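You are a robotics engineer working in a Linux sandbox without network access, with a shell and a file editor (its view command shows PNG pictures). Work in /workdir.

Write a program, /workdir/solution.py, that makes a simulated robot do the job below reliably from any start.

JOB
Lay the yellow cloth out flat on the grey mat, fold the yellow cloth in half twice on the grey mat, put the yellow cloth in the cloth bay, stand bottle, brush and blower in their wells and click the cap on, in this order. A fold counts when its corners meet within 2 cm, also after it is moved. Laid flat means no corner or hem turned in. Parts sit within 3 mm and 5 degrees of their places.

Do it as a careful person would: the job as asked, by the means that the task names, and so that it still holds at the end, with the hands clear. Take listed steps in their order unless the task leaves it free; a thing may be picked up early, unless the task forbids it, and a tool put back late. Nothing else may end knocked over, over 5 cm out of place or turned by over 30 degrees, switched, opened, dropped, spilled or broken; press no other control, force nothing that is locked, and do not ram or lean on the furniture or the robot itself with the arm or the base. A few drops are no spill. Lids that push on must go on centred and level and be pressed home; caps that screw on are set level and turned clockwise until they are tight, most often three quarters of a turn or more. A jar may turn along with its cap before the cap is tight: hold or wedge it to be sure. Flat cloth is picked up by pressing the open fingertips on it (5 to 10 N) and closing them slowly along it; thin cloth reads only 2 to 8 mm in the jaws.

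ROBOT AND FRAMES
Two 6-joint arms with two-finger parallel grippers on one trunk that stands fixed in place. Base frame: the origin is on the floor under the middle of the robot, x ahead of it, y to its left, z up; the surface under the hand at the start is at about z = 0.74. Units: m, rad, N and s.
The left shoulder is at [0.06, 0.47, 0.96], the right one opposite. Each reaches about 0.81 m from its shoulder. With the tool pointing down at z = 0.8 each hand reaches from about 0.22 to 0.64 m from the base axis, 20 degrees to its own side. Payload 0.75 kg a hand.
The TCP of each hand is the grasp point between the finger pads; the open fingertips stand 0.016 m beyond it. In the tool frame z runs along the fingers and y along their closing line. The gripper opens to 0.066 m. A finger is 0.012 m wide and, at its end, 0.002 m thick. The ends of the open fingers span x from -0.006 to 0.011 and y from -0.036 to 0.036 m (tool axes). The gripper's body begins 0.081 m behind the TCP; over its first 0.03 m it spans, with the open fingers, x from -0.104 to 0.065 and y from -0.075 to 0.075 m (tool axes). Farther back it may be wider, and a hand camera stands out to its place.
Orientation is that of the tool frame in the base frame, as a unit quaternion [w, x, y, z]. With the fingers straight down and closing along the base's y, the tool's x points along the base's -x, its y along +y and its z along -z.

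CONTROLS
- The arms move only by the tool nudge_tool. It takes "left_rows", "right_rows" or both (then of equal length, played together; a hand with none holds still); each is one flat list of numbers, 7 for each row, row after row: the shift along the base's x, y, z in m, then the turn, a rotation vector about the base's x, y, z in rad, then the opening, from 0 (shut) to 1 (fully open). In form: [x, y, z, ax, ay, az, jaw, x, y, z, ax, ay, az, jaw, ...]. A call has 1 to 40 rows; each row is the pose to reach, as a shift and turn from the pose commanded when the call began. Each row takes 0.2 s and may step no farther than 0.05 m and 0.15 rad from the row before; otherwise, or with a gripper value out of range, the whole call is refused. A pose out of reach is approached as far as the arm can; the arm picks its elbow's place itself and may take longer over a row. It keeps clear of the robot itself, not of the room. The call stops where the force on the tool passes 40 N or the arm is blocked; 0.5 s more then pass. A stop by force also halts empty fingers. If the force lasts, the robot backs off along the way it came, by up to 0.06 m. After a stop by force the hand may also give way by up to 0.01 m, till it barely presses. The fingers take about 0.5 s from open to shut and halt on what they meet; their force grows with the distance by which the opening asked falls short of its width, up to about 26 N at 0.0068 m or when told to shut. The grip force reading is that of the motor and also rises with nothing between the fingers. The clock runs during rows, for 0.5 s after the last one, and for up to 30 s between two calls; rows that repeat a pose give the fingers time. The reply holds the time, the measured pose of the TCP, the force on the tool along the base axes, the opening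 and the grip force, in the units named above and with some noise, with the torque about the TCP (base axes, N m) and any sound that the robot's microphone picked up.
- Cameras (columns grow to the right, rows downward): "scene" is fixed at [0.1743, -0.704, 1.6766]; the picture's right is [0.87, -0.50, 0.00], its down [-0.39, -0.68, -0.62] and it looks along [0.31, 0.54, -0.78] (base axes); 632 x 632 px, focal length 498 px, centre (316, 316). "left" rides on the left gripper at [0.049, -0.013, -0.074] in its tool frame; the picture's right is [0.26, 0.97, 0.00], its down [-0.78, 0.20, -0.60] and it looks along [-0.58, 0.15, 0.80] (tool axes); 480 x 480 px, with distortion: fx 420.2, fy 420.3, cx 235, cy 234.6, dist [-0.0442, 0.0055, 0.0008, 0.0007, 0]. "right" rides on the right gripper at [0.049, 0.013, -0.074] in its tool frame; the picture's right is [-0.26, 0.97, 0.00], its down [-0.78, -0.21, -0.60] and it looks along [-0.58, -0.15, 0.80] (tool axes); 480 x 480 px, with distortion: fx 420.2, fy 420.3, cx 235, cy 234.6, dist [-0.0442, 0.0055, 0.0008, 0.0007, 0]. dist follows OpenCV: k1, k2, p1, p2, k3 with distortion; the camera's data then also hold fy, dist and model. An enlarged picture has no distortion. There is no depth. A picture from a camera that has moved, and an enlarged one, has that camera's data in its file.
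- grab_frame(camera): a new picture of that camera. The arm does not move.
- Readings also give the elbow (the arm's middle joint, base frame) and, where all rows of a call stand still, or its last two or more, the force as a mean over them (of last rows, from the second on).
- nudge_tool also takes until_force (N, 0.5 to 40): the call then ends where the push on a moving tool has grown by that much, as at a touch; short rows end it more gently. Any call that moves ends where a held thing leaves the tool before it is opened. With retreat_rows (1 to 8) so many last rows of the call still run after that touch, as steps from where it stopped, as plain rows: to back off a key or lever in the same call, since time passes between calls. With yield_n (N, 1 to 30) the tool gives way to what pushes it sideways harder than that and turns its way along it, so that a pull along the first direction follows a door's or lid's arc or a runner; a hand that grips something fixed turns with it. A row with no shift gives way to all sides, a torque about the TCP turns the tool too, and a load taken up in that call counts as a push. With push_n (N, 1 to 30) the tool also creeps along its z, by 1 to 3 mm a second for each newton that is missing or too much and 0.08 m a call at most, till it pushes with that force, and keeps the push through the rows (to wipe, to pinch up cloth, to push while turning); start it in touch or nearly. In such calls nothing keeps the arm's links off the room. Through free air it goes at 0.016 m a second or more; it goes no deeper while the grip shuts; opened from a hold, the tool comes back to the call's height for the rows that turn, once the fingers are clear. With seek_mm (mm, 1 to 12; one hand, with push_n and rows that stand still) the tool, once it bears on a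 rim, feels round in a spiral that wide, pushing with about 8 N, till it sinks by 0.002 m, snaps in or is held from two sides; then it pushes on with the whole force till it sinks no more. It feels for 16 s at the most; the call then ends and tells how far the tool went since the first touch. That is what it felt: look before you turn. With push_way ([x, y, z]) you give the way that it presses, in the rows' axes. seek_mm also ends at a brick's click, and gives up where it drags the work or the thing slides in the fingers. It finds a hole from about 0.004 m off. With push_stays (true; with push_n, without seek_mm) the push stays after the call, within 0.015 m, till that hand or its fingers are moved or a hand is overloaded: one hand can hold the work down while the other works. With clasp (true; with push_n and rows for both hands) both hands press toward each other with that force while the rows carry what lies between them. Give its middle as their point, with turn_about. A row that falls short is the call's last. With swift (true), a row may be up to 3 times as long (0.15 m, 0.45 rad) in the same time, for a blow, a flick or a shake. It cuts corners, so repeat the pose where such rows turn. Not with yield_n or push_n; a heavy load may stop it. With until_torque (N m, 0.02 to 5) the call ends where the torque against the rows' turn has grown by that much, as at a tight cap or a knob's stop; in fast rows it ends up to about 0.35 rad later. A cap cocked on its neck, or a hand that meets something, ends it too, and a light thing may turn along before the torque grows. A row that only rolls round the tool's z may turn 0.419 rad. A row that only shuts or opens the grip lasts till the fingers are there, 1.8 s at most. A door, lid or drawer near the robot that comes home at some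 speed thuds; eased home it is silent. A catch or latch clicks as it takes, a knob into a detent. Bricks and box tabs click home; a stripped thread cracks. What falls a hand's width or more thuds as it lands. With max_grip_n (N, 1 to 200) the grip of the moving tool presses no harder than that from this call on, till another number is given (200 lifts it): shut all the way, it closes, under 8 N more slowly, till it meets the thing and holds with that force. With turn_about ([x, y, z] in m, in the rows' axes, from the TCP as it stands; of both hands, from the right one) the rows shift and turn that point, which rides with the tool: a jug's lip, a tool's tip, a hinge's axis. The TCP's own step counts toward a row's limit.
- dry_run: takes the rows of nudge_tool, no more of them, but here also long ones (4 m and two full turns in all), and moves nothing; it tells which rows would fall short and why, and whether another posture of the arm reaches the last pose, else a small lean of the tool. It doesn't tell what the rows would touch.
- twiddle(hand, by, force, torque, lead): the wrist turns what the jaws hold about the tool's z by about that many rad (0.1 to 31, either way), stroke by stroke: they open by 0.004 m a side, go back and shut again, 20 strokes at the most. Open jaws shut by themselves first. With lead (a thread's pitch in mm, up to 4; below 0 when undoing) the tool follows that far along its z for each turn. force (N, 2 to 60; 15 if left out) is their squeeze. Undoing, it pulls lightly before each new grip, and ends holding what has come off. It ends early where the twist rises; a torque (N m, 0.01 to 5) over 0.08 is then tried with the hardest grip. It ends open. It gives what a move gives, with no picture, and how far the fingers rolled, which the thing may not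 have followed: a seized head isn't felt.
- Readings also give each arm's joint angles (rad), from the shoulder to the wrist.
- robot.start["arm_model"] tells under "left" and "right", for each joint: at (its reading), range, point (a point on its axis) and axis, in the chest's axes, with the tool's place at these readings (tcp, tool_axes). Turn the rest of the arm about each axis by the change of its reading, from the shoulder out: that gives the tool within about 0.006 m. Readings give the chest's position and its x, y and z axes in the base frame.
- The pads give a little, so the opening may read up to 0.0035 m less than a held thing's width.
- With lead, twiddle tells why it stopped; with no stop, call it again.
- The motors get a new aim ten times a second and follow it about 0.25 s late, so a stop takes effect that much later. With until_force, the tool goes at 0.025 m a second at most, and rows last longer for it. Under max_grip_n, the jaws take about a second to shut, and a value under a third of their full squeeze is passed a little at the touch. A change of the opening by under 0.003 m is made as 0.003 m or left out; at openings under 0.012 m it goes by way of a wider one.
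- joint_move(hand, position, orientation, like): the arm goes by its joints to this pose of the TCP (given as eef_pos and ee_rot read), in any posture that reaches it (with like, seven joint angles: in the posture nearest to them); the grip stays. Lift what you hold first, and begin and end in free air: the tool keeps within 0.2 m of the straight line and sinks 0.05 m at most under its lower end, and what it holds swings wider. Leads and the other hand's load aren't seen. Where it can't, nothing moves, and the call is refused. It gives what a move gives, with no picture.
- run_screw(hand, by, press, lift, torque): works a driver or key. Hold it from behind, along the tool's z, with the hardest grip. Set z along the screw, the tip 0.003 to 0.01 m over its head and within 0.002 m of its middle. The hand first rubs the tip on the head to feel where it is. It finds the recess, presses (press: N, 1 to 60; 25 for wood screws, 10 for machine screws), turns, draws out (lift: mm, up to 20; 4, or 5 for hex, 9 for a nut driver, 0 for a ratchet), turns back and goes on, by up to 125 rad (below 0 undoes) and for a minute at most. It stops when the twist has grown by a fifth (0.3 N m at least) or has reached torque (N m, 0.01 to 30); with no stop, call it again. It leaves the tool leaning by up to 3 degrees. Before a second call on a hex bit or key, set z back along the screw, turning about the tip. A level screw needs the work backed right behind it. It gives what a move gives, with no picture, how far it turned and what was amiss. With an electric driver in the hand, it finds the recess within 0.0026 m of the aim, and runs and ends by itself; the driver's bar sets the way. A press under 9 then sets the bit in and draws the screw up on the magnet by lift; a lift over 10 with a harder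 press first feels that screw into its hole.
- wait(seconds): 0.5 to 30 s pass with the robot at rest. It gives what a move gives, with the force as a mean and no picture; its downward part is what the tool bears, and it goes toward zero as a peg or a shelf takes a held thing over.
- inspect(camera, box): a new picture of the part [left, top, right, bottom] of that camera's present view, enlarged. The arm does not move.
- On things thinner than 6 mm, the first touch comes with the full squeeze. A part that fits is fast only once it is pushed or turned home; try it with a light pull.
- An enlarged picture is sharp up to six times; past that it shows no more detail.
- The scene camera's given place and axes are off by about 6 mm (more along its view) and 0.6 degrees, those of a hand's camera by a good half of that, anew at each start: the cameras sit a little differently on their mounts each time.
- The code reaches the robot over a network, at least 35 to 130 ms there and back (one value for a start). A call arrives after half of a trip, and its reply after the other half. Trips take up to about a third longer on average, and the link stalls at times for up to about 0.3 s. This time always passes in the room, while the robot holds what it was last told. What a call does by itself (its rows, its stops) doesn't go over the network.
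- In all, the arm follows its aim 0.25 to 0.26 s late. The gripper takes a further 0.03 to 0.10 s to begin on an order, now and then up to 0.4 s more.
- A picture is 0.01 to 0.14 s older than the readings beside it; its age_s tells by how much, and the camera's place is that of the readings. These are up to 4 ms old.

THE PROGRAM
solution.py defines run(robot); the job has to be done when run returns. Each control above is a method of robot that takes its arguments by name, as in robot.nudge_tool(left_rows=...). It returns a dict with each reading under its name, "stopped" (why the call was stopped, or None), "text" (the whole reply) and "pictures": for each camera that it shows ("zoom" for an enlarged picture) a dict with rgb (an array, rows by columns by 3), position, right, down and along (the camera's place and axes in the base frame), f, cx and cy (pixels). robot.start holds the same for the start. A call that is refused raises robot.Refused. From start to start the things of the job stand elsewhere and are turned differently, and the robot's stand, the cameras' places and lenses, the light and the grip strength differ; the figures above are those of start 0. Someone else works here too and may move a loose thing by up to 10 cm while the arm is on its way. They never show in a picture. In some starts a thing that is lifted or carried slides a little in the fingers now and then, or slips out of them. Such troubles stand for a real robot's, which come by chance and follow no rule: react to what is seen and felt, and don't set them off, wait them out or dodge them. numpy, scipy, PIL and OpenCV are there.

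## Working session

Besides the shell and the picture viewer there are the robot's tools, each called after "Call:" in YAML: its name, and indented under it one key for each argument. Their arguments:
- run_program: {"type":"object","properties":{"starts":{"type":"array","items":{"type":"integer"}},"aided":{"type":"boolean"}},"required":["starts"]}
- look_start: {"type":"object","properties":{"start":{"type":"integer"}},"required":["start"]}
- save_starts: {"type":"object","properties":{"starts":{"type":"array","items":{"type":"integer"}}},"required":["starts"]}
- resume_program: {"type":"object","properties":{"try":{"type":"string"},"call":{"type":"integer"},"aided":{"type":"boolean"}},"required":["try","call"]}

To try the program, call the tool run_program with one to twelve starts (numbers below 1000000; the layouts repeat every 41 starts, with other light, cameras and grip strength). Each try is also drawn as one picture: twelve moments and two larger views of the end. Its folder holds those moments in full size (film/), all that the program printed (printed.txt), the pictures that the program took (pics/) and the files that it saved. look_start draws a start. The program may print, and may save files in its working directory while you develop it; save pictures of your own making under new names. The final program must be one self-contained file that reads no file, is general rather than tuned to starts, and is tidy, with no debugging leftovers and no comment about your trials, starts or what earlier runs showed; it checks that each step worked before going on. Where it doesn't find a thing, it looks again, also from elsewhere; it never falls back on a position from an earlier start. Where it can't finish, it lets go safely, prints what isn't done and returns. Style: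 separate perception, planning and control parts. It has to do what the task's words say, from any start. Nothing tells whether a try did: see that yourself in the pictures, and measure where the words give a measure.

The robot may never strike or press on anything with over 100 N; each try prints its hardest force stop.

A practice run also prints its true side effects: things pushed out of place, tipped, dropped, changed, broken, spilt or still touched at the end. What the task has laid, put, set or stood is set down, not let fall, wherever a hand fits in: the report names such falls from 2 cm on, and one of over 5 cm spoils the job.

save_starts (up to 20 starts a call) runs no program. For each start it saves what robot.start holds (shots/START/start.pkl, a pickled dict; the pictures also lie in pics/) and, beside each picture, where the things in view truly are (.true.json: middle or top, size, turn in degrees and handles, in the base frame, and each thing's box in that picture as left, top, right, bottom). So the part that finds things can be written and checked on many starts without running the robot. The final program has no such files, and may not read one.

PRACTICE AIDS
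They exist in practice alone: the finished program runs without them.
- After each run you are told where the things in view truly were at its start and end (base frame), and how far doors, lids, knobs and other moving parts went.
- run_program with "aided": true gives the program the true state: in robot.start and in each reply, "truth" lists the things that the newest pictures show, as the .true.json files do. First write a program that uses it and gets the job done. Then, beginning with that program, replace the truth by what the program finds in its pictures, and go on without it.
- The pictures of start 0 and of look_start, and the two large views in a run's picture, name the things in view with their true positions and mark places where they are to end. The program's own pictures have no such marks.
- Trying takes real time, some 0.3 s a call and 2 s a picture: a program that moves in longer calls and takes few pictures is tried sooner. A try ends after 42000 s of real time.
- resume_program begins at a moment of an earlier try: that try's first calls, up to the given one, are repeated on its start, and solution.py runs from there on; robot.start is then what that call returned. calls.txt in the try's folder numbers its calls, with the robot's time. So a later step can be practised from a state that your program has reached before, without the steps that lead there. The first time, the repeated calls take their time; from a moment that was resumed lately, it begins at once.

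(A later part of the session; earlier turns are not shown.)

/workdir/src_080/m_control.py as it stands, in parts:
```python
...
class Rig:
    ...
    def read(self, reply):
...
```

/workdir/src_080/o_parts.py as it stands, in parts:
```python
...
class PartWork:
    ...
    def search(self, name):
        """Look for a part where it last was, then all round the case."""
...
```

```bash
cd /workdir; for f in runs/080_*/log.txt; do r=${f#runs/}; echo "${r%/log.txt}"; grep -h "TRIAL\|FLAT" $f | cut -d' ' -f3- | tr -d ',' | cut -c1-170; grep -h "hang" $f | tail -0; done
```

```text
080_start295
FLAT after 155 1.0 sides [313 318 313 313] skew -0.4 z [8 7 6 2] at [466 -95] 133
TRIAL set l h 8 lean [-0.3 -0.27] [144 140] gap [-11 5 7] r h 6 lean [-0.16 -0.19] [123 145] gap [12 22 -1]
TRIAL strip l h 16 lean [0.4 -0.24] [146 134] gap [-10 -12 5] r h 14 lean [0.15 0.53] [130 140] gap [-6 11 4]
080_start298
FLAT after 186 0.98 sides [317 316 312 311] skew 0.5 z [1 3 1 8] at [451 -93] 159
TRIAL set l h 6 lean [-0.29 -0.26] [143 139] gap [-4 -1 1] r h 8 lean [-0.3 -0.26] [141 144] gap [1 4 1]
TRIAL strip l h 11 lean [0.4 -0.25] [146 141] gap [-4 -5 0] r h 19 lean [0.08 0.5] [136 143] gap [-3 7 0]
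080_start299
080_start301
FLAT after 392 0.97 sides [304 314 306 315] skew 0.8 z [1 13 1 11] at [466 -94] 254
TRIAL set l h 8 lean [-0.3 -0.26] [140 143] gap [-6 10 0] r h 6 lean [-0.16 -0.18] [125 149] gap [10 26 -1]
TRIAL strip l h 13 lean [0.4 -0.24] [134 144] gap [-17 9 0] r h 5 lean [0.13 0.53] [117 146] gap [-14 31 -2]
TRIAL set l h 8 lean [-0.3 -0.26] [141 143] gap [-6 9 0] r h 5 lean [-0.16 -0.18] [127 145] gap [7 22 2]
TRIAL high l h 35 lean [0.0 -0.27] [118 133] gap [-12 14 0] r h 6 lean [0.14 0.53] [119 145] gap [-12 28 0]
080_start305
FLAT after 464 0.97 sides [316 316 301 299] skew 3.8 z [7 6 6 1] at [469 -95] 347
TRIAL set l h 8 lean [-0.3 -0.26] [140 144] gap [-4 9 2] r h 7 lean [-0.16 -0.18] [144 144] gap [-1 2 6]
TRIAL strip l h 17 lean [0.0 -0.43] [134 140] gap [-13 5 2] r h 17 lean [0.15 0.53] [139 143] gap [-5 4 7]
080_start311
FLAT after 168 0.97 sides [313 316 313 311] skew -0.3 z [1 3 5 6] at [477 -63] 111
TRIAL set l h 7 lean [-0.29 -0.27] [156 132] gap [-28 -7 3] r h 7 lean [-0.16 -0.18] [140 143] gap [-4 10 3]
TRIAL strip l h 13 lean [0.39 -0.25] [154 129] gap [-11 -26 5] r h 17 lean [0.15 0.53] [140 139] gap [-10 0 3]
080_start314
FLAT after 250 0.98 sides [315 313 316 310] skew 2.0 z [1 6 1 6] at [427 -139] 247
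TRIAL set l h 8 lean [-0.3 -0.26] [141 146] gap [2 5 5] r h 8 lean [-0.3 -0.26] [144 143] gap [-2 1 4]
TRIAL strip l h 14 lean [-0.0 -0.36] [139 145] gap [-2 5 5] r h 9 lean [0.16 0.44] [145 146] gap [-4 1 3]
080_start320
FLAT after 177 0.98 sides [314 316 315 311] skew 1.5 z [1 5 3 8] at [465 -87] 158
TRIAL set l h 7 lean [-0.29 -0.26] [144 145] gap [-3 4 3] r h 9 lean [-0.16 -0.18] [142 143] gap [-1 3 1]
TRIAL strip l h 15 lean [0.0 -0.44] [139 142] gap [-4 3 3] r h 18 lean [0.15 0.53] [138 139] gap [-4 1 0]
080_start321
FLAT after 600 0.99 sides [313 309 312 316] skew -0.4 z [5 8 6 1] at [396 -63] 443
080_start322
FLAT after 174 0.98 sides [314 301 307 311] skew -0.3 z [1 4 18 4] at [459 -95] 150
TRIAL set l h 8 lean [-0.29 -0.26] [143 134] gap [1 -14 22] r h 5 lean [-0.16 -0.19] [141 143] gap [-1 4 0]
TRIAL strip l h 15 lean [0.4 -0.24] [141 136] gap [10 -4 20] r h 10 lean [0.07 0.49] [141 142] gap [-4 2 1]
080_start323
FLAT after 179 0.98 sides [315 316 313 310] skew 0.6 z [3 7 1 8] at [463 -92] 157
TRIAL set l h 7 lean [-0.3 -0.27] [143 142] gap [-2 1 1] r h 9 lean [-0.15 -0.18] [142 143] gap [0 2 2]
TRIAL strip l h 10 lean [0.4 -0.24] [147 136] gap [-3 -12 0] r h 16 lean [0.07 0.49] [142 141] gap [-7 0 2]
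080_start327
FLAT after 320 0.99 sides [311 316 311 314] skew -1.3 z [11 3 3 4] at [425 -146] 221
TRIAL set l h 6 lean [-0.3 -0.27] [115 141] gap [19 17 2] r h 8 lean [-0.16 -0.18] [115 142] gap [22 16 1]
TRIAL strip l h 18 lean [0.4 -0.25] [113 141] gap [-1 28 0] r h 12 lean [0.14 0.54] [113 141] gap [2 28 0]
TRIAL set l h 7 lean [-0.3 -0.26] [116 141] gap [18 17 0] r h 11 lean [-0.16 -0.18] [113 140] gap [21 17 0]
TRIAL high l h 32 lean [0.0 -0.27] [104 130] gap [-1 26 1] r h 13 lean [0.14 0.53] [114 139] gap [2 25 0]
```

```bash
cd /workdir/dev; python - <<'E'
import re,glob,ast,sys,numpy as np
norm=np.linalg.norm
def parse(l):
    m=re.search(r"(\{.*\})? ?\((\[\[.*\]\]), [\d.]+\)",l); H=ast.literal_eval(m[1]) if m[1] else None
    return H,np.array(ast.literal_eval(m[2]),float)
for f in sorted(glob.glob('/workdir/runs/080_*/log.txt')):
    L=open(f).read().split('\n')
    for i,l in enumerate(L):
        if 'FLAT after' not in l: continue
        P=[parse(m) for m in L[i+1:i+16] if '] pinched' in m][:1]; Hs=[parse(m) for m in L[i+1:i+16] if '] hang' in m][:2]
        if not P: continue
        flat=[parse(m) for m in L[max(0,i-8):i] if 'outline' in m and '([[' in m]
        H,C=P[0]; out=f.split('/')[-2][-3:]
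        for h in 'lr':
            T=np.array(H[h][2]); k=np.argsort(np.abs(C[:,1]-T[1]))[:2]; k=k[np.argsort(C[k,0])]
            out+=' |%s %.1f pin %3.0f %3.0f z %2.0f %2.0f'%(h,H[h][3]*1e3,*norm(C[k]-T,axis=1),*(C[k,2]-740))
            for (Hh,Ch),way in zip(Hs,([np.cos(.72),np.sin(.72),0],[0,1,0])):
                Th=np.array(Hh[h][2]); out+=' hang %3.0f %3.0f b %3.0f %3.0f'%(*(Th[2]-Ch[k,2]),*((Ch[k]-Th)@way))
        print(out)
E
python story.py 080_299 | cut -c1-170 | head -70
```

```text
295 |l 2.3 pin 136 134 z  4  7 hang 147 133 b   1  17 hang 155 130 b   9  29 |r 2.5 pin 129 143 z  3  7 hang 130 144 b -22   7 hang 135 138 b -12   2
298 |l 2.2 pin 137 134 z  7  1 hang 147 135 b  -9   4 hang 152 133 b   6  18 |r 2.2 pin 145 144 z  1  3 hang 145 139 b   0  17 hang 144 135 b -27   7
301 |l 2.4 pin 140 141 z 11  1 hang 141 144 b  -8   1 hang 144 145 b  -1  17 |r 7.8 pin 137 142 z  1 14 hang 129 140 b   4  32 hang 124 148 b  17  28
305 |l 2.4 pin 130 143 z  1  4 hang 136 145 b   9  14 hang 141 146 b  16  18 |r 8.8 pin 142 148 z  6  6 hang 148 140 b  -1  25 hang 138 138 b  -1  18
311 |l 2.2 pin 154 133 z  4  5 hang 158 134 b  -5   4 hang 159 133 b  16  14 |r 2.2 pin 141 143 z  1  2 hang 144 138 b  -4  17 hang 137 133 b  20  19
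314 |l 2.5 pin 145 144 z  4  1 hang 147 147 b  -9   3 hang 149 148 b   0   7 |r 2.5 pin 143 142 z  1  5 hang 147 140 b  -6  16 hang 142 133 b   1  12
320 |l 2.3 pin 145 142 z  4  2 hang 147 145 b  -7  13 hang 148 145 b   3  16 |r 2.6 pin 142 142 z  1  5 hang 145 137 b  -0  18 hang 137 133 b  15  13
322 |l 7.6 pin 149 132 z  3 19 hang 147 135 b  -3  21 hang 148 135 b   0  28 |r 2.5 pin 144 143 z  1  3 hang 145 139 b  -7  14 hang 137 133 b  -6   6
323 |l 2.0 pin 139 136 z  6  1 hang 146 135 b -11  14 hang 150 133 b  26  28 |r 2.2 pin 145 143 z  2  7 hang 146 137 b  -3  20 hang 141 133 b   4   5
327 |l 2.6 pin 144 142 z  3  2 hang 146 144 b  -6   4 hang 143 143 b -16  -3 |r 2.6 pin 138 145 z 12  2 hang 140 139 b  -4  10 hang 127 133 b -20  -4
== 080_299
 42: A0.24 pinch l0@27/1.7
 66: A0.35 pinch r0@24/1.7
 84: A0.43 pinch r0@21/1.7 l3@22/2.6 str 267 => lay turned
 128: A0.90 sk-4.9 z[1,35,12,1] sup0.56 q-3.0 [13,22,26,7] {0:13,16:22,32:26,12:18,20:28} T[20,66,65,4] => sweep right [386, -215] 0.0
 151: A0.90 sk-4.8 z[1,35,12,1] sup0.56 q-3.5 [15,21,33,7] {0:15,16:21,32:33,12:20} T[20,67,65,4] pinch l2@26/2.9 r1@10/2.9 => lay
 187: A0.91 sk-4.1 z[1,6,2,7] sup0.71 q-1.8 [21,1,1,17] {0:21,48:17,57:42} T[33,5,4,14] => draw [41, 4]
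 207: A1.00 sk-2.6 z[1,5,4,8] sup0.91 q-0.2 [10,1,1,5] {0:10} T[19,5,3,3] => sweep right [335, -235] 0.0
 230: A1.00 sk-2.6 z[1,5,4,8] sup0.91 q-0.2 [10,1,1,4] {0:10} T[18,4,4,3] E[] [l119 r130 s127,l86 s104,r95 s92,l81] => draw [-30, -3]
 252: A1.01 sk-3.0 z[1,5,4,4] sup0.89 q-1.2 [10,1,2,3] {} T[16,4,0,1] E[0] [l127 r140 s140,l82 s104,r98 s91,l94] => swing -178
 276: A1.00 sk1.0 z[2,4,5,1] sup0.88 q0.5 [3,1,2,8] {} T[3,1,3,4] pinch l1@22/3.5 r0@18/3.2 => lay turned
 313: A0.91 sk-9.5 z[1,26,10,1] sup0.67 q-0.7 [28,18,32,6] {0:28,16:18,32:32,21:27} T[44,39,69,3] => sweep right [363, -199] 0.0
 334: A0.91 sk-8.9 z[1,22,10,1] sup0.68 q-0.8 [27,22,44,6] {0:27,16:22,32:44,22:26} T[45,44,69,3] pinch l2@17/2.6 r3@6/2.3 => lay
 370: A0.93 sk-7.5 z[1,6,13,2] sup0.69 q1.5 [34,2,7,8] {0:34} T[56,7,19,2] => draw [44, 15]
 390: A0.99 sk-6.5 z[1,6,14,3] sup0.90 q0.0 [22,3,5,5] {0:22} T[40,6,16,1] => sweep right [339, -247] 0.0
 411: A0.99 sk-6.3 z[1,6,14,3] sup0.91 q0.3 [21,3,5,5] {0:21} T[37,6,18,2] => draw [-42, 4]
 433: A0.98 sk-6.9 z[1,7,14,5] sup0.85 q-1.2 [18,6,4,4] {0:18} T[34,11,17,5] => draw [47, 0]
 453: A1.00 sk-6.9 z[1,6,14,5] sup0.88 q-0.7 [20,1,3,3] {0:20} T[37,5,15,2] => swing -179
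 478: A0.99 sk7.6 z[4,14,6,2] sup0.85 q0.3 [4,3,2,23] {48:23} T[6,16,4,41] pinch l2@5/2.6 r1@19/3.2 => lay turned
 516: A0.86 sk-4.3 z[20,6,21,3] sup0.71 q-1.0 [41,5,19,49] {0:41,32:19,48:49,58:42} T[61,5,30,80] => sweep left [532, 138] 0.1
 542: A0.87 sk-1.6 z[20,6,14,3] sup0.75 q-1.2 [40,3,2,51] {0:40,48:51,57:40} T[59,5,11,80] pinch l3@16/3.8 r0@19/2.6 => lay
 582: A0.97 sk-6.1 z[6,7,21,6] sup0.76 q1.2 [33,4,3,3] {0:33} T[47,6,15,5] !!FAILED spread the cloth is out of reach ['draw_over', 'draw'
 587: A0.97 sk-6.1 z[6,7,21,6] sup0.76 q1.0 [32,5,3,3] {0:32} T[47,7,14,5] !!FAILED spread the cloth is out of reach ['draw_over', 'draw'
 592: A0.97 sk-6.1 z[6,7,21,6] sup0.76 q1.0 [33,5,4,3] {0:33} T[47,7,14,5] => sweep right [335, -224] 0.0
 616: A0.99 sk-5.1 z[7,7,20,6] sup0.87 q0.7 [26,2,2,3] {0:26} T[37,4,12,4] !!FAILED spread the cloth is out of reach ['draw_over', 'draw'
 621: A0.99 sk-5.1 z[7,7,20,6] sup0.86 q0.7 [26,1,3,3] {0:26} T[37,4,12,5] => swing 90
 648: A0.99 sk2.6 z[6,1,7,15] sup0.87 q-1.0 [3,15,2,11] {16:15} T[4,25,4,6] pinch l3@24/3.8 r2@20/3.5
```

```bash
cd /workdir; grep -h "FAILED\|raised" runs/080_start{322,301,299}/log.txt | cut -c1-220; cat dev/f1pics.py | cut -c1-260
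```

```text
[228 361] clamp_square raised Failed("the cloth's edge is out of reach")
[228 361] stow raised Failed("the cloth's edge is out of reach")
[228 361] stow raised Failed("the cloth's edge is out of reach")
[228 361] FAILED st the cloth's edge is out of reach ['advance_cloth', 'stow', 'clamp_square', 'plan_scoop']
[236 368] clamp_square raised Failed("the cloth's edge is out of reach")
[236 368] stow raised Failed("the cloth's edge is out of reach")
[236 368] stow raised Failed("the cloth's edge is out of reach")
[236 368] FAILED st the cloth's edge is out of reach ['advance_cloth', 'stow', 'clamp_square', 'plan_scoop']
[244 374] clamp_square raised Failed("the cloth's edge is out of reach")
[244 374] stow raised Failed("the cloth's edge is out of reach")
[244 374] stow raised Failed("the cloth's edge is out of reach")
[244 374] FAILED st the cloth's edge is out of reach ['advance_cloth', 'stow', 'clamp_square', 'plan_scoop']
[252 381] clamp_square raised Failed("the cloth's edge is out of reach")
[252 381] stow raised Failed("the cloth's edge is out of reach")
[252 381] stow raised Failed("the cloth's edge is out of reach")
[252 381] FAILED st the cloth's edge is out of reach ['advance_cloth', 'stow', 'clamp_square', 'plan_scoop']
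[131 258] spread_once raised Failed('a pinch came up empty')
[131 258] FAILED spread a pinch came up empty ['tidy', 'lay_anew', 'spread_once', 'pinch_tips']
[158 311] draw raised Failed('the cloth is out of reach')
[158 311] FAILED spread the cloth is out of reach ['draw_over', 'draw', 'plan_drag', 'plan_strokes']
[163 315] draw raised Failed('the cloth is out of reach')
[163 315] FAILED spread the cloth is out of reach ['draw_over', 'draw', 'plan_drag', 'plan_strokes']
[370 610] carry raised Failed('a pose is out of reach')
[370 610] stow raised Failed('a pose is out of reach')
[370 610] stow raised Failed('a pose is out of reach')
[370 610] FAILED st a pose is out of reach ['advance_cloth', 'stow', 'carry', 'glide']
[399 658] carry raised Failed('a pose is out of reach')
[399 658] stow raised Failed('a pose is out of reach')
[399 658] stow raised Failed('a pose is out of reach')
[399 658] FAILED st a pose is out of reach ['advance_cloth', 'stow', 'carry', 'glide']
[364 582] draw raised Failed('the cloth is out of reach')
[364 582] FAILED spread the cloth is out of reach ['draw_over', 'draw', 'plan_drag', 'plan_strokes']
[369 587] draw raised Failed('the cloth is out of reach')
[369 587] FAILED spread the cloth is out of reach ['draw_over', 'draw', 'plan_drag', 'plan_strokes']
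[391 616] draw raised Failed('the cloth is out of reach')
[391 616] FAILED spread the cloth is out of reach ['draw_over', 'draw', 'plan_drag', 'plan_strokes']
import sys; sys.path.insert(0,'/workdir/dev')
from devrun import *
out=[]
for a in sys.argv[2:]:
    run=a.replace('_','_start'); D=load_dev(run); e=[e for e in D['events'] if e['kind']=='fold' and e['stage']==1][0]
    V=[x for x in D['L'] if e['n']-4<=x['n']<=e['n']+4 and x['v'].camera!='scene']; C=e['C']; c=C.mean(0)
    g=np.stack(np.meshgrid(np.arange(.2,-.2,-.001),np.arange(.04,-.2,-.001),indexing='ij'),-1); G=at_height(g+c[:2],TABLE+.004)
    for x in V[:3]:
        v=x['v']; px=v.project(G).astype(np.float32); im=cv2.remap(v.rgb,px[...,0],px[...,1],cv2.INTER_CUBIC)
        for k in range(4):
            u=((c[:2]+[.2,.04]-C[k,:2])*1000).astype(int); cv2.circle(im,(int(u[1]),int(u[0])),2,(255,0,0) if k in (e['far'][0],e['near'][0]) else (0,0,255),-1)
        cv2.putText(im,a[4:]+v.camera[0],(2,14),0,.5,(255,255,255),1); out.append(im)
n=6; out+=[out[0]*0]*(-len(out)%n)
cv2.imwrite(sys.argv[1],np.vstack([np.hstack(out[i:i+n]) for i in range(0,len(out),n)])[...,::-1])
```

```bash
cd /workdir; ls; wc -l src/*.py; cat queue/all.py
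```

```text
dev
pics
queue
runs
shots
solution.py
src
src_048
src_049
src_051
src_052
src_053
src_062
src_067
src_073
src_077
src_078
src_079
src_080
start0
    58 src/a_head.py
   187 src/b_kin.py
   458 src/c_calib.py
   230 src/d_cloth.py
   355 src/e_parts.py
   155 src/k_plan.py
   504 src/l_plan_cloth.py
   111 src/l_plan_parts.py
   234 src/m_control.py
   620 src/n_cloth.py
   281 src/o_parts.py
    52 src/p_survey.py
   100 src/q_job.py
  3345 total
begin(660)
f1_trial()
full()
```

```bash
cd /workdir; cat src/n_cloth.py
```

```text
# ======================================================================================================
# Control: the cloth
# ======================================================================================================
class Tidying:
    """What has been tried on the cloth since it was last laid."""

    def __init__(self):
        self.draws, self.unskews, self.swings, self.swept = 0, 0, 0, set()
        self.way, self.trailed = 1, {}  # of the last draw: its way, and what the faulty corners at its trailing end lacked
        self.laid_skew = None


class ClothWork:
    """Spreads, folds and stows the cloth."""

    def __init__(self, rig):
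        self.rig, self.room, self.calibration = rig, rig.room, rig.calibration
        self.middle = self.calibration.mat([0.0, 0.3, TABLE])  # where the cloth is looked for first
        self.worn, self.opposite = [], False  # where corners were last let go, and whether they were opposite ones
        self.turned = False  # whether the last lay turned the cloth over, which leaves the held hem folded on top
        self.tried = Tidying()
        self.trust_corners = False  # whether the cloth has already been laid anew for a corner that looked blunt
        self.shakes = 0  # how often it has been shaken out
        self.missed = LEVEL  # where a close look last failed to show a tip
        self.views = []  # each hand's last picture for an outline
        self.held = {}  # by hand: the bearing that the held tip points to, from the bearing that the hand faces

    # ------------------------------------------------------------------------------------------ looking
    def outline(self, hands=HANDS, distance=0.46, z=TABLE + 0.002):
        """The cloth's outline, from as many pictures as it takes to see all round it."""
        rig, views = self.rig, []
        elsewhere = [self.calibration.mat([x, y, TABLE]) for x, y in ((0, 0), (0, 0.35), (0, -0.3), (0, 0.6), (0.25, 0.35))]
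        targets = {hand: self.middle - 0.03 * unit(at_height(self.middle - SHOULDER[hand], 0)) for hand in hands}
        for tries in range(8):
            views += rig.sight(targets, distance, swing=0.4 * (tries % 3 - 1) * (tries > 1))
            outline = Outline(views, self.calibration, z)
            if not outline.found and not elsewhere:
                break
            wanted = [elsewhere.pop(0)] if not outline.found else [
                gap for gap in outline.gaps() if all(norm(gap - rig.tip(hand)) > 0.12 for hand in self.held)]
            if outline.found:
                self.middle, self.views = outline.centre, list({view.camera: view for view in views}.values())
                if not wanted or tries >= 3:
                    return outline
            targets = {min(hands, key=lambda hand: norm(point - SHOULDER[hand])): point for point in wanted[::-1]}
        raise Failed("the cloth is not to be seen")

    def close_look(self, hand, z=TABLE + 0.004):
        return Outline([self.rig.look(hand)], self.calibration, z)

    def blunt_corners(self, square):
        """The places of the corners that enlarged pictures show cut short."""
        rig, places, self.angles = self.rig, [], []
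        views = self.views + [rig.look("scene")]
        for place in (0, 16, 32, 48):
            corner, angles = square.rim[place], {}
            if square.lack[place] > 0.02 or place in self.tried.swept and square.lack[place] < 0.0065:
                continue
            for view in views:
                if top_view(view, circle(*corner[:2], 0.012, TABLE, 6), self.calibration.arm)[1].all():
                    angle = Outline([rig.magnify(view, corner)], self.calibration, detail=corner).bluntness(corner)
                    self.angles.append((place, view.camera, angle))
                    angles.update({} if angle is None else {view.camera: angle})
            if angles and (min(angles.values()) > 2.16 or angles.get("scene", 0) > 2.27):
                places.append(place)
        return places

    # ------------------------------------------------------------------------------------------ holding
    def holds(self):
        return {hand: Hold.of(hand, self.rig.tool(hand)) for hand in self.held}

    def grips(self, hand, least=0.0006):
        return least < self.rig.opening[hand] < 0.012

    def approach(self, holds, jaws=None):
        """Bring the hands over their holds, open unless `jaws` says otherwise; an idle hand gets out of the way."""
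        goals = {hand: self.rig.arm(hand).joints(hover_over(hold)) for hand, hold in holds.items()}
        goals.update({hand: resting_joints(self.room, hand) for hand in HANDS if hand not in holds and hand not in self.held})
        self.rig.travel(goals, hold=1, jaws=jaws or {hand: 1.0 for hand in holds})

    def touch(self, holds, jaws, push):
        """From the hover, set the fingertips down and press."""
        rig = self.rig
        rig.glide({hand: [hold.pose.shifted(0.016 * UP)] for hand, hold in holds.items()}, 0.08, jaws=jaws)
        rig.settle({hand: hold.pose.shifted(0.013 * UP) for hand, hold in holds.items()}, 0.002, 2)
        rig.glide({hand: [hold.pose.shifted(0.002 * UP)] for hand, hold in holds.items()}, 0.05)
        rig.grip(jaws, 3, push_n=push, push_way=[0, 0, -1])

    def pinch(self, holds, jaws, push=6.0, rows=4):
        """Press the fingertips down and close them over so many rows."""
        rig = self.rig
        self.touch(holds, jaws, push)
        for _ in range(2):
            closing = {hand: [(1e-4 * (k % 2) * UP, LEVEL, max(0, rig.jaw[hand] * (1 - (k + 1) / rows))) for k in range(rows + 2)]
                       for hand in holds}
            if not rig.send(closing):
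                break
        self.held.update({hand: 0.0 for hand in holds})

    def slide_jaws(self, stays, jaw, rows, still=1, rise=0.0, lean=0.0, **options):
        """Open or shut the jaws while one finger keeps its place: the one on the side `stays`, by hand.

        Meanwhile that finger rises by `rise`, and the hand leans towards it by `lean`."""
        rig, tracks, jaws = self.rig, {}, {}
        times = np.minimum(1, np.arange(1, rows + still + 1) / rows)
        for hand, way in stays.items():
            start, first = Hold.of(hand, rig.tool(hand)), max(rig.jaw[hand], rig.opening[hand] / JAW_SPAN)
            side = np.sign(start.pose.r[:, 1] @ way)
            pivot = start.tip + side * max(first * JAW_SPAN, 0.003) / 2 * start.pose.r[:, 1]
            tracks[hand], jaws[hand] = [], first + times * (jaw - first)
            for t, opening in zip(times, jaws[hand] * JAW_SPAN):
                hold = start.at(start.tip, start.lean + lean * t ** 2 * way)
                hold = hold.at(pivot + t ** 2 * rise * UP - side * max(opening, 0.003) / 2 * hold.pose.r[:, 1])
                tracks[hand].append(rig.arm(hand).joints(hold.pose, rig.joints[hand]))
            if any(q is None for q in tracks[hand]):
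                return rig.grip({hand: jaw for hand in stays}, rows, **options)
        return rig.play({hand: np.array(track) for hand, track in tracks.items()}, jaws, **options)

    def pinch_tips(self, tips, turn=0.0):
        """Pinch tips of the cloth, after a close look at each; a weak pinch is tried again, deeper and wider."""
        rig = self.rig
        joints = rig.joints if self.held else None
        plans = {hand: plan_tip_pinch(self.room, hand, tip, turn, joints) for hand, tip in tips.items()}
        if None in plans.values():
            raise Failed("a corner is out of reach")
        holds = {hand: plan[0] for hand, plan in plans.items()}
        self.approach(holds)
        for hand, tip in tips.items():
            close = Outline([rig.look(hand)], self.calibration)
            near = [other for other in (close.tips if close.found else []) if norm(other.point - tip.point) < 0.025]
            if near:
                shift = min(near, key=lambda other: norm(other.point - tip.point) - 0.01 * other.score).point - tip.point
                moved = holds[hand].at(holds[hand].tip + shift)
                holds[hand] = moved if rig.arm(hand).joints(moved.pose) is not None else holds[hand]
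            elif (not close.found or norm(close.points - tip.point).min() > 0.035) and norm(tip.point - self.missed) > 0.02:
                self.missed = tip.point
                raise Failed("the corner is no longer there")
        self.pinch(holds, {hand: tip.opening / JAW_SPAN for hand, tip in tips.items()})
        again = {hand: hold.at(hold.tip - 0.011 * tips[hand].out) for hand, hold in holds.items() if not self.grips(hand, FIRM_PINCH)}
        if again:
            rig.grip({hand: 0.3 for hand in again}, 2)
            rig.withdraw(again, 0.02)
            self.pinch(again, {hand: tips[hand].opening / JAW_SPAN + 0.12 for hand in again}, 8.0)
        if not all(self.grips(hand) for hand in holds):
            raise Failed("a pinch came up empty")
        self.held.update({hand: bearing(tip.out) - holds[hand].facing for hand, tip in tips.items()})

    def carry(self, stages, speed=0.14):
        """Move the holding hands through stages; fails if the cloth leaves one of them."""
        rig = self.rig
        poses = plan_carry(self.room, rig.joints, stages)
        for _ in range(3):
            stopped = rig.glide(poses, speed)
            if not all(self.grips(hand) for hand in poses):
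                raise Failed("the cloth slipped out")
            if not stopped:
                return
            reached = np.sum([[rig.tool(hand).gap(pose)[0] for pose in way] for hand, way in poses.items()], 0).argmin()
            poses = {hand: way[min(reached + 1, len(way) - 1):] for hand, way in poses.items()}
        raise Failed("the hands were stopped: " + stopped)

    def lay(self, ends, way, length, travel, trail, fullness=1.6, speed=0.11):
        """Lift the cloth clear, and lay it along `way` until the hands are at `ends`."""
        for less in np.arange(0, 0.12, 0.015):
            stages = lay_stages(ends, way, length, travel - less, trail, fullness)
            if can_hold(self.room, stages[0]):
                break
        rising = blend(self.holds(), stages[0], 0.15)
        self.carry([{hand: hold.at(at_height(hold.tip, stages[0][hand].tip[2])) for hand, hold in rising.items()}, stages[0]])
        self.rig.wait(0.8)
        self.carry(stages[1:], speed)

    def release(self, jaw, away=None):
        """Open the holding hands, each moving `away` meanwhile, and draw them back along their fingers."""
        rig, hands = self.rig, list(self.held)
        self.held = {}
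        if away:
            rig.shift({hand: [away[hand]] for hand in hands}, 0.03, {hand: jaw for hand in hands})
        else:
            rig.grip({hand: jaw for hand in hands}, 2)
        rig.withdraw(hands)

    def put_down(self):
        """After a failure: lower what is still held to the table, and let go."""
        empty = {hand: self.held.pop(hand) for hand in list(self.held) if not self.grips(hand)}
        if empty:
            self.rig.grip({hand: 0.5 for hand in empty})
            self.rig.withdraw(empty)
        if len(self.held) == 1:
            self.rig.rest(*(hand for hand in HANDS if hand not in self.held))
        holds = self.holds()
        if holds:
            middle = np.mean([hold.tip for hold in holds.values()], 0)
            height = middle[2] - TABLE
            goal = np.array([self.calibration.mat.p[0] - 0.08, 0.0 if len(holds) == 2 else -0.1 * SIDE[next(iter(holds))], 0.0])
            shift = at_height(goal - middle, 0) * min(1.0, height / 0.1) if height > 0.03 else LEVEL
            self.carry([{hand: hold.at(at_height(hold.tip + shift, TABLE + 0.012)) for hand, hold in holds.items()}])
            self.worn, self.opposite = [self.rig.tip(hand) for hand in holds], False
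            self.release(0.6)

    # ---------------------------------------------------------------------------------------- spreading
    def span(self):
        return norm(self.rig.tip("left") - self.rig.tip("right"))

    def corner_holds(self, middle, way, span, height):
        """Holds for two corners that lead the cloth along `way`, each hand turned as its corner would have it."""
        holds = {}
        for hand, hold in self.holds().items():
            tip = at_height(middle - SIDE[hand] * span / 2 * LEFTWARD, TABLE + height)
            facing = hold.facing + wrap(bearing(way - SIDE[hand] * LEFTWARD) - hold.facing - self.held[hand])
            home = bearing(tip - SHOULDER[hand])
            holds[hand] = Hold(tip, np.clip(facing, home - 2.2, home + 2.2))
        return holds

    def take_from_heap(self, outline):
        """Draw the likeliest corner out to the right, and take the end of the hem that trails from it as well."""
        rig, mat = self.rig, self.calibration.mat
        hand, tip = first_corner(self.room, outline, self.worn)
        self.pinch_tips({hand: tip})
        place = np.array([mat.p[0] - 0.07, -0.03, TABLE])
        if hand == "left":
            self.drag("left", place + 0.012 * UP, 0.1)
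            self.release(0.6)
            self.middle = place + 0.12 * LEFTWARD
            self.pinch_tips({"right": self.outline(["left"], 0.4).tip_near(place - 0.02 * LEFTWARD)})
        for hang in (True,) if self.worn else (False, True):
            self.drag("right", place - (0.17 if hang else 0.07) * LEFTWARD + 0.07 * UP, 0.07, 0.5 * LEFTWARD, hang)
            self.middle = at_height(rig.tip("right") + 0.17 * LEFTWARD, TABLE)
            outline = self.outline(["left"], 0.42)
            tip = second_corner(self.room, outline, rig.tip("right"), rig.joints, hang)
            if tip is not None:
                self.pinch_tips({"left": tip})
                return outline
        raise Failed("no second corner is in reach")

    def drag(self, hand, goal, lift, lean=LEVEL, hang=False):
        """Lift a held tip and draw it to the goal, where it points to the right. With `hang`, the cloth first hangs from it."""
        hold = self.holds()[hand]
        home = bearing(goal - SHOULDER[hand])
        end = Hold(goal, np.clip(hold.facing + wrap(-np.pi / 2 - hold.facing - self.held[hand]), home - 1.9, home + 1.9), lean)
        if hang:
            self.lay({hand: end}, -LEFTWARD, 0.29, 0.36, 0.0, speed=0.16)
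        else:
            ways = [hold.towards(end, t) for t in (0.25, 0.7)]
            self.carry([{hand: way.at(at_height(way.tip, TABLE + lift))} for way in ways] + [{hand: end}])

    def stretch(self, middle, way):
        """Draw the two held corners apart until the cloth between them is taut. Gives their distance."""
        self.carry([self.corner_holds(middle, way, max(0.2, min(self.span(), 0.27)), 0.1)])
        for _ in range(10):
            before = self.span()
            self.rig.grip({"left": 0.0}, 10, push_n=3, push_way=[0, 1, 0])
            if not all(self.grips(hand) for hand in HANDS):
                raise Failed("the cloth slipped out")
            if self.span() < before + 0.006 or self.span() > 0.35:
< truncated lines 256-367 >
...     if self.turned:  # the corners that are to be held next must be open
            ears = [place for place in faults if place % 16 == 0 and 0.012 < lack[place] < 0.035 and square.support > 0.55
                    and all(norm(square.rim[place] - point) > 0.09 for point in self.worn)]
            self.sweep_corners(square, ears) or self.lay_anew(outline, square)
            return False
        hopeless = tried.swings or square.support < 0.42 or max(lack[8], lack[40]) > 0.025
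        ears = [place for place in faults if place % 16 == 0 and lack[place] < 0.04 and (place in tried.trailed or tried.draws >= 2)]
        if not hopeless and self.sweep_corners(square, ears):
            return False
        blunt = [] if hopeless or self.trust_corners or square.support < 0.6 or faults and not tried.draws else self.blunt_corners(square)
        stuck = any(lack[place] > max(0.0125, 0.8 * before) for place, before in tried.trailed.items())
        if hopeless or stuck or blunt and tried.draws >= 2 or faults and lack.max() > (0.07, 0.05, 0.035, 0.02, 0)[min(tried.draws, 4)]:
            self.trust_corners |= bool(blunt) and not faults
            self.lay_anew(outline, square)
            return False
        tried.laid_skew = square.skew if tried.laid_skew is None else tried.laid_skew
        skew = square.skew + np.clip(0.8 * tried.laid_skew, -0.0175, 0.0175)  # some of the skew comes back in folding
        if faults or blunt or (not tried.draws and lack.max() > 0.006) or (tried.draws < 6 and not self.on_mat(outline.points)):
            self.draw_over(outline, square, faults + blunt)
        elif abs(skew) > 0.016 and tried.unskews < 2:
            tried.unskews += 1
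            self.stroke(plan_unskew(self.room, outline, square, skew + 0.019 * np.sign(skew)))
        else:
            return True
        return False

    def spread(self, deadline):
        """Lay the cloth and tidy it, again and again, until it is flat on the mat. Gives its outline."""
        self.tried, self.trust_corners = Tidying(), False
        while self.rig.clock < deadline:
            outline = self.outline()
            trusted = -unit(np.mean(self.worn, 0) - outline.centre) if self.worn and not self.tried.draws else self.tried.way * AHEAD
            square = Square(outline, trusted) if outline.area > 0.62 * CLOTH_SIDE ** 2 else None
            try:
                if square is None or square.support < 0.3:
                    self.lay_anew(outline, None)
                elif self.tidy(outline, square):
                    return outline
            except Failed as trouble:
                print("spreading:", trouble)
                self.put_down()
        raise Failed("the cloth does not lie flat")

    # ------------------------------------------------------------------------------------------ folding
    def fold_first(self, outline):
        """Pinch the cloth at the middles of its left and right edges, lift it, turn it, and lay both halves down together.

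        The strip then points at the robot, with its fold on the right."""
        sheet = Sheet(outline)
        near_right, far_right, far_left, near_left = sheet.corners
        edges = {"left": (near_left + far_left) / 2, "right": (near_right + far_right) / 2}
        drift = {"left": -0.002, "right": 0.0055}  # of a pinch, ahead
        points = {hand: edge + SIDE[hand] * 0.011 * sheet.across - drift[hand] * sheet.ahead for hand, edge in edges.items()}
        holds = plan_fold_pinches(self.room, points, np.pi / 2)
        self.approach(holds)
        offsets = [self.close_look(hand).offset(edge, -SIDE[hand] * sheet.across) for hand, edge in edges.items()]
        if any(offset is None or abs(offset) > 0.008 for offset in offsets):
            raise Failed("the cloth is no longer there")
        self.pinch(holds, {hand: 0.55 for hand in HANDS})
        self.rig.shift({hand: [0.012 * UP] for hand in HANDS}, 0.02)
        if not all(self.grips(hand) for hand in holds):
            raise Failed("a pinch came up empty")
        holds = self.holds()
        self.set_fold(holds)
        self.lay_strip(holds)
        self.release(0.2, {hand: -0.004 * LEFTWARD for hand in HANDS})

    def set_fold(self, holds):
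        """Lay both halves down where the fingers can lean back at them, and then bend them back at the fingertips.

        A pinch leaves them splayed, and the half that leads would buckle if it were laid by upright fingers."""
        way, farthest = heading(np.pi + 0.72), min(0.645, room_ahead(self.room, (-0.1, -0.02), 0.028))
        ends = fold_holds(holds, np.array([farthest - 0.227, -0.062, TABLE + 0.011]), way)
        self.lay(ends, way, 0.14, 0.175, 0.6, 1.0)
        self.carry([{hand: end.at(end.tip + 0.025 * way - 0.005 * UP, end.lean + 0.4 * way) for hand, end in ends.items()}], 0.06)

    def lay_strip(self, holds):
        crease = strip_place(self.room)
        self.lay(fold_holds(holds, crease + 0.01 * UP, -LEFTWARD), -LEFTWARD, 0.14, 0.175, 0.45, 1.0)
        self.middle = crease + 0.065 * LEFTWARD

    def place_strip(self, outline):
        """The strip's outline, after drawing it back to where both hands reach its ends if it has left that place."""
        strokes = plan_strip_drag(self.room, Sheet(outline))
        if strokes is None:
            return outline
        self.stroke(strokes)
        self.middle = strip_place(self.room) + 0.065 * LEFTWARD
        return self.outline(distance=0.38)

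    def scoop(self, hand, scoop, skim):
        """From the hover, feel for the mat, skim over it in under the edge, and shut the upper finger on the cloth."""
        rig, floor = self.rig, 0.0
        rig.glide({hand: [scoop.pose(-0.016, 0.012)]}, 0.08)
        for _ in range(2):
            aim = floor - 0.003
            rig.glide({hand: [scoop.pose(-0.016, aim)]}, 0.04)
            floor = rig.tip(hand)[2] - scoop.pose(0, 0)(TIP)[2]
            if floor > aim + 0.0015:
                break
        for depth in (-0.013, scoop.depth / 2, scoop.depth):
            rig.glide({hand: [scoop.pose(depth, floor + skim + 0.25 * max(0, depth - 0.008))]}, 0.03)
        if self.slide_jaws({hand: -scoop.inward}, 0.0, 4, still=2, rise=0.003):
            rig.grip({hand: 0.0}, 2)
        self.held[hand] = 0.0

    def clamp(self, hand, scoop, thinnest, thickest):
        """Scoop, each time skimming lower, until the jaws read a thickness between these."""
        rig = self.rig
        for skim in (0.001, -0.001, -0.002):
            if hand in self.held:
                self.slip_out(hand, scoop, 0.0)
                rig.glide({hand: [scoop.hover]}, 0.06, jaws={hand: scoop.opening / JAW_SPAN})
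            self.scoop(hand, scoop, skim)
            if thinnest < rig.opening[hand] < thickest:
                break

    def clamp_corner(self, strip):
        """Clamp both layers of the strip's open near corner with the left hand. Gives the scoop.

        They lie too flat for that, so the right hand first gathers them into an arch."""
        rig, way, across, corner = self.rig, strip.ahead, strip.across, strip.corners[3]
        spare = np.clip(2 * (strip.sides[3] - STRIP_WIDTH), 0, 0.012)  # how far one layer may lie short of the other
        for look in (True, False):
            scoop = plan_scoop(self.room, "left", corner + 0.029 * way, -across, way, 0.03 + spare, 0.014 + spare)
            helper = Hold(scoop.edge - (0.027 + scoop.depth) * across, bearing(across), 0.45 * across)
            if look:
                rig.travel({"left": rig.arm("left").joints(scoop.hover), "right": rig.arm("right").joints(hover_over(helper))},
                           hold=1, jaws={"left": scoop.opening / JAW_SPAN, "right": 1.0})
                corner = self.close_look("right").corner(corner, -way, across)
                if corner is None:
                    raise Failed("the cloth is no longer there")
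        self.touch({"right": helper}, {"right": 0.76}, 6.0)
        rig.grip({"right": 0.545}, 3)
        self.clamp("left", scoop, 0.0018, 0.0055)
        rig.shift({"right": [0.006 * UP]}, 0.03)
        rig.grip({"right": 1.0})
        rig.withdraw(["right"])
        if not self.grips("left"):
            raise Failed("a clamp came up empty")
        return scoop

    def fold_second(self, outline):
        """Turn the strip's near end over on to its far end, with a clamp on each side."""
        rig, strip = self.rig, Sheet(outline)
        way, across = strip.ahead, strip.across
        left = self.clamp_corner(strip)
        right = Scoop(strip.corners[0] + 0.024 * way, across, way, 0.036, 0.03, slant=0.0)
        self.pinch_edge("right", right.edge, across, right.opening / JAW_SPAN)
        rig.glide({"left": [rig.tool("left").shifted(0.008 * UP + 0.004 * across)],
                   "right": [plan_lean_over(self.room, "right", rig.tip("right") + 0.012 * UP - 0.008 * across, right)]}, 0.06)
        overhang = 0.024 * way + (0.01 + left.depth / 2) * across  # of the held corners beyond the left fingertips, in the end
        corner = strip.corners[2] - 0.009 * way - 0.007 * across
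        back, flips = plan_flips(self.room, rig.joints, {"left": left, "right": right}, corner - overhang)
        if back:
            rig.shift({hand: [-back * way] for hand in HANDS}, 0.05)
        rig.glide({hand: poses[:-2] for hand, poses in flips.items()}, 0.1)
        self.meet_corner({hand: poses[-2:] for hand, poses in flips.items()}, corner - back * way, strip)
        if not all(self.grips(hand) for hand in HANDS):
            raise Failed("the cloth slipped out")
        self.let_out(left, right)
        self.middle = strip.centre + CLOTH_SIDE / 4 * way

    def meet_corner(self, ways, expected, strip):
        """Come down along these poses, shifted by as much as the strip's far corner is seen to have moved."""
        rig = self.rig
        seen = far_corner(rig.look("left"), expected, strip.ahead, strip.across)
        moved = LEVEL if seen is None else at_height(seen - expected, 0)
        for by in np.linspace(moved * min(1.0, 0.02 / (norm(moved) + 1e-9)), LEVEL, 4):
            shifted = {hand: [pose.shifted(by) for pose in way] for hand, way in ways.items()}
            if all(straight_path(rig.arm(hand), rig.joints[hand], way) is not None for hand, way in shifted.items()):
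                break
        rig.glide(shifted, 0.06, hold=1)

    def let_out(self, left, right):
        """Let the folded side go first, then the corners."""
        self.slip_out("right", right, 0.022)
        self.slip_out("left", left, 0.004)
        self.rig.shift({hand: [0.028 * UP + share * left.inward for share in (0, -0.01, -0.02)] for hand in HANDS}, 0.06)
        self.rig.withdraw(HANDS, 0.03)

    def slip_out(self, hand, scoop, rise):
        """Open a clamp a little, and draw it out sideways."""
        del self.held[hand]
        self.slide_jaws({hand: -scoop.inward}, 0.25, 3)
        self.rig.shift({hand: [rise * UP - (scoop.depth + 0.016) * unit(at_height(self.rig.tool(hand).r[:, 2], 0))]}, 0.04)

    def pinch_edge(self, hand, edge, inward, jaw):
        """Press one fingertip on the cloth and keep it there, while the other pushes the edge against it."""
        rig = self.rig
        for push in (6.0, 5.0, 7.0):
            self.approach({hand: plan_edge_pinch(self.room, hand, edge, inward, jaw * JAW_SPAN)})
            offset = self.close_look(hand, z=TABLE + 0.008).offset(edge, -inward, 0.012)
            if offset is None:
                raise Failed("the cloth is no longer there")
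            self.touch({hand: plan_edge_pinch(self.room, hand, edge - offset * inward, inward, jaw * JAW_SPAN)}, {hand: jaw}, push)
            self.slide_jaws({hand: inward}, 0.0, 7, still=2, lean=0.2)
            if self.grips(hand):
                self.held[hand] = 0.0
                return
            rig.shift({hand: [0.006 * UP]}, 0.03, {hand: max(0.3, rig.opening[hand] / JAW_SPAN)})
            rig.withdraw([hand], 0.04)
        raise Failed("a pinch came up empty")

    # ------------------------------------------------------------------------------------------ stowing
    def clamp_square(self, square):
        """Clamp all layers of the folded cloth at its closed corner, while the left hand holds it down if it can."""
        rig, corner, inward = self.rig, square.corners[0], unit(square.ahead + square.across)
        points = [corner + across * square.across + ahead * square.ahead for ahead in (0.075, 0.05, 0.025) for across in (0.11, 0.13)]
        pin = plan_pin(self.room, "left", points, -0.3 * square.across)
        aside = rig.arm("left").joints(hover_over(pin)) if pin else resting_joints(self.room, "left")
        for look in (True, False):
            scoop = plan_scoop(self.room, "right", corner, inward, np.cross(inward, UP), 0.048, 0.034)
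            if look:
                rig.travel({"right": rig.arm("right").joints(scoop.hover), "left": aside},
                           hold=1, jaws={"right": scoop.opening / JAW_SPAN, "left": 0.0})
                seen = self.close_look("right").corner(corner, -square.ahead, -square.across)
                if seen is None:
                    raise Failed("the cloth is no longer there")
                corner = (corner + seen) / 2 if norm(seen - corner) < 0.012 else seen
        if pin:
            self.touch({"left": pin}, {"left": 0.0}, 5.0)
        self.clamp("right", scoop, 0.0028, 0.011)
        if pin:
            rig.withdraw(["left"], 0.08)
        if not self.grips("right"):
            raise Failed("a clamp came up empty")

    def stow(self, outline):
        """Take the folded cloth by its closed corner, and draw it over the case's wall into the bay."""
        self.clamp_square(Sheet(outline))
        self.carry(stow_stages(self.room, self.holds()["right"]), 0.08)
        self.release(0.35, {"right": 0.004 * UP - 0.006 * unit(self.holds()["right"].lean)})
        self.middle = self.room.case([0, 0, TABLE])

    def shake_out(self, outline, corner):
        """Lift badly folded cloth by its top layer near an open corner, so that it falls open, and lay it down."""
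        rig, self.shakes = self.rig, self.shakes + 1
        hold = plan_shake(self.room, Sheet(outline), corner)
        self.approach({"right": hold})
        for jaw, push in ((0.6, 6.0), (0.75, 8.0), (0.5, 10.0)):
            if self.held:
                rig.grip({"right": 0.3}, 2)
                rig.withdraw(["right"], 0.02)
            self.pinch({"right": hold}, {"right": jaw}, push)
            if self.grips("right", FIRM_PINCH):
                break
        if not self.grips("right"):
            raise Failed("a pinch came up empty")
        place = cloth_place(self.room, -1)
        self.drag("right", at_height(place - 0.06 * LEFTWARD, TABLE + 0.012), 0.0, hang=True)
        self.worn, self.opposite, self.turned, self.tried = [rig.tip("right")], False, False, Tidying()
        self.release(0.6)
        self.middle = place + 0.05 * LEFTWARD
```

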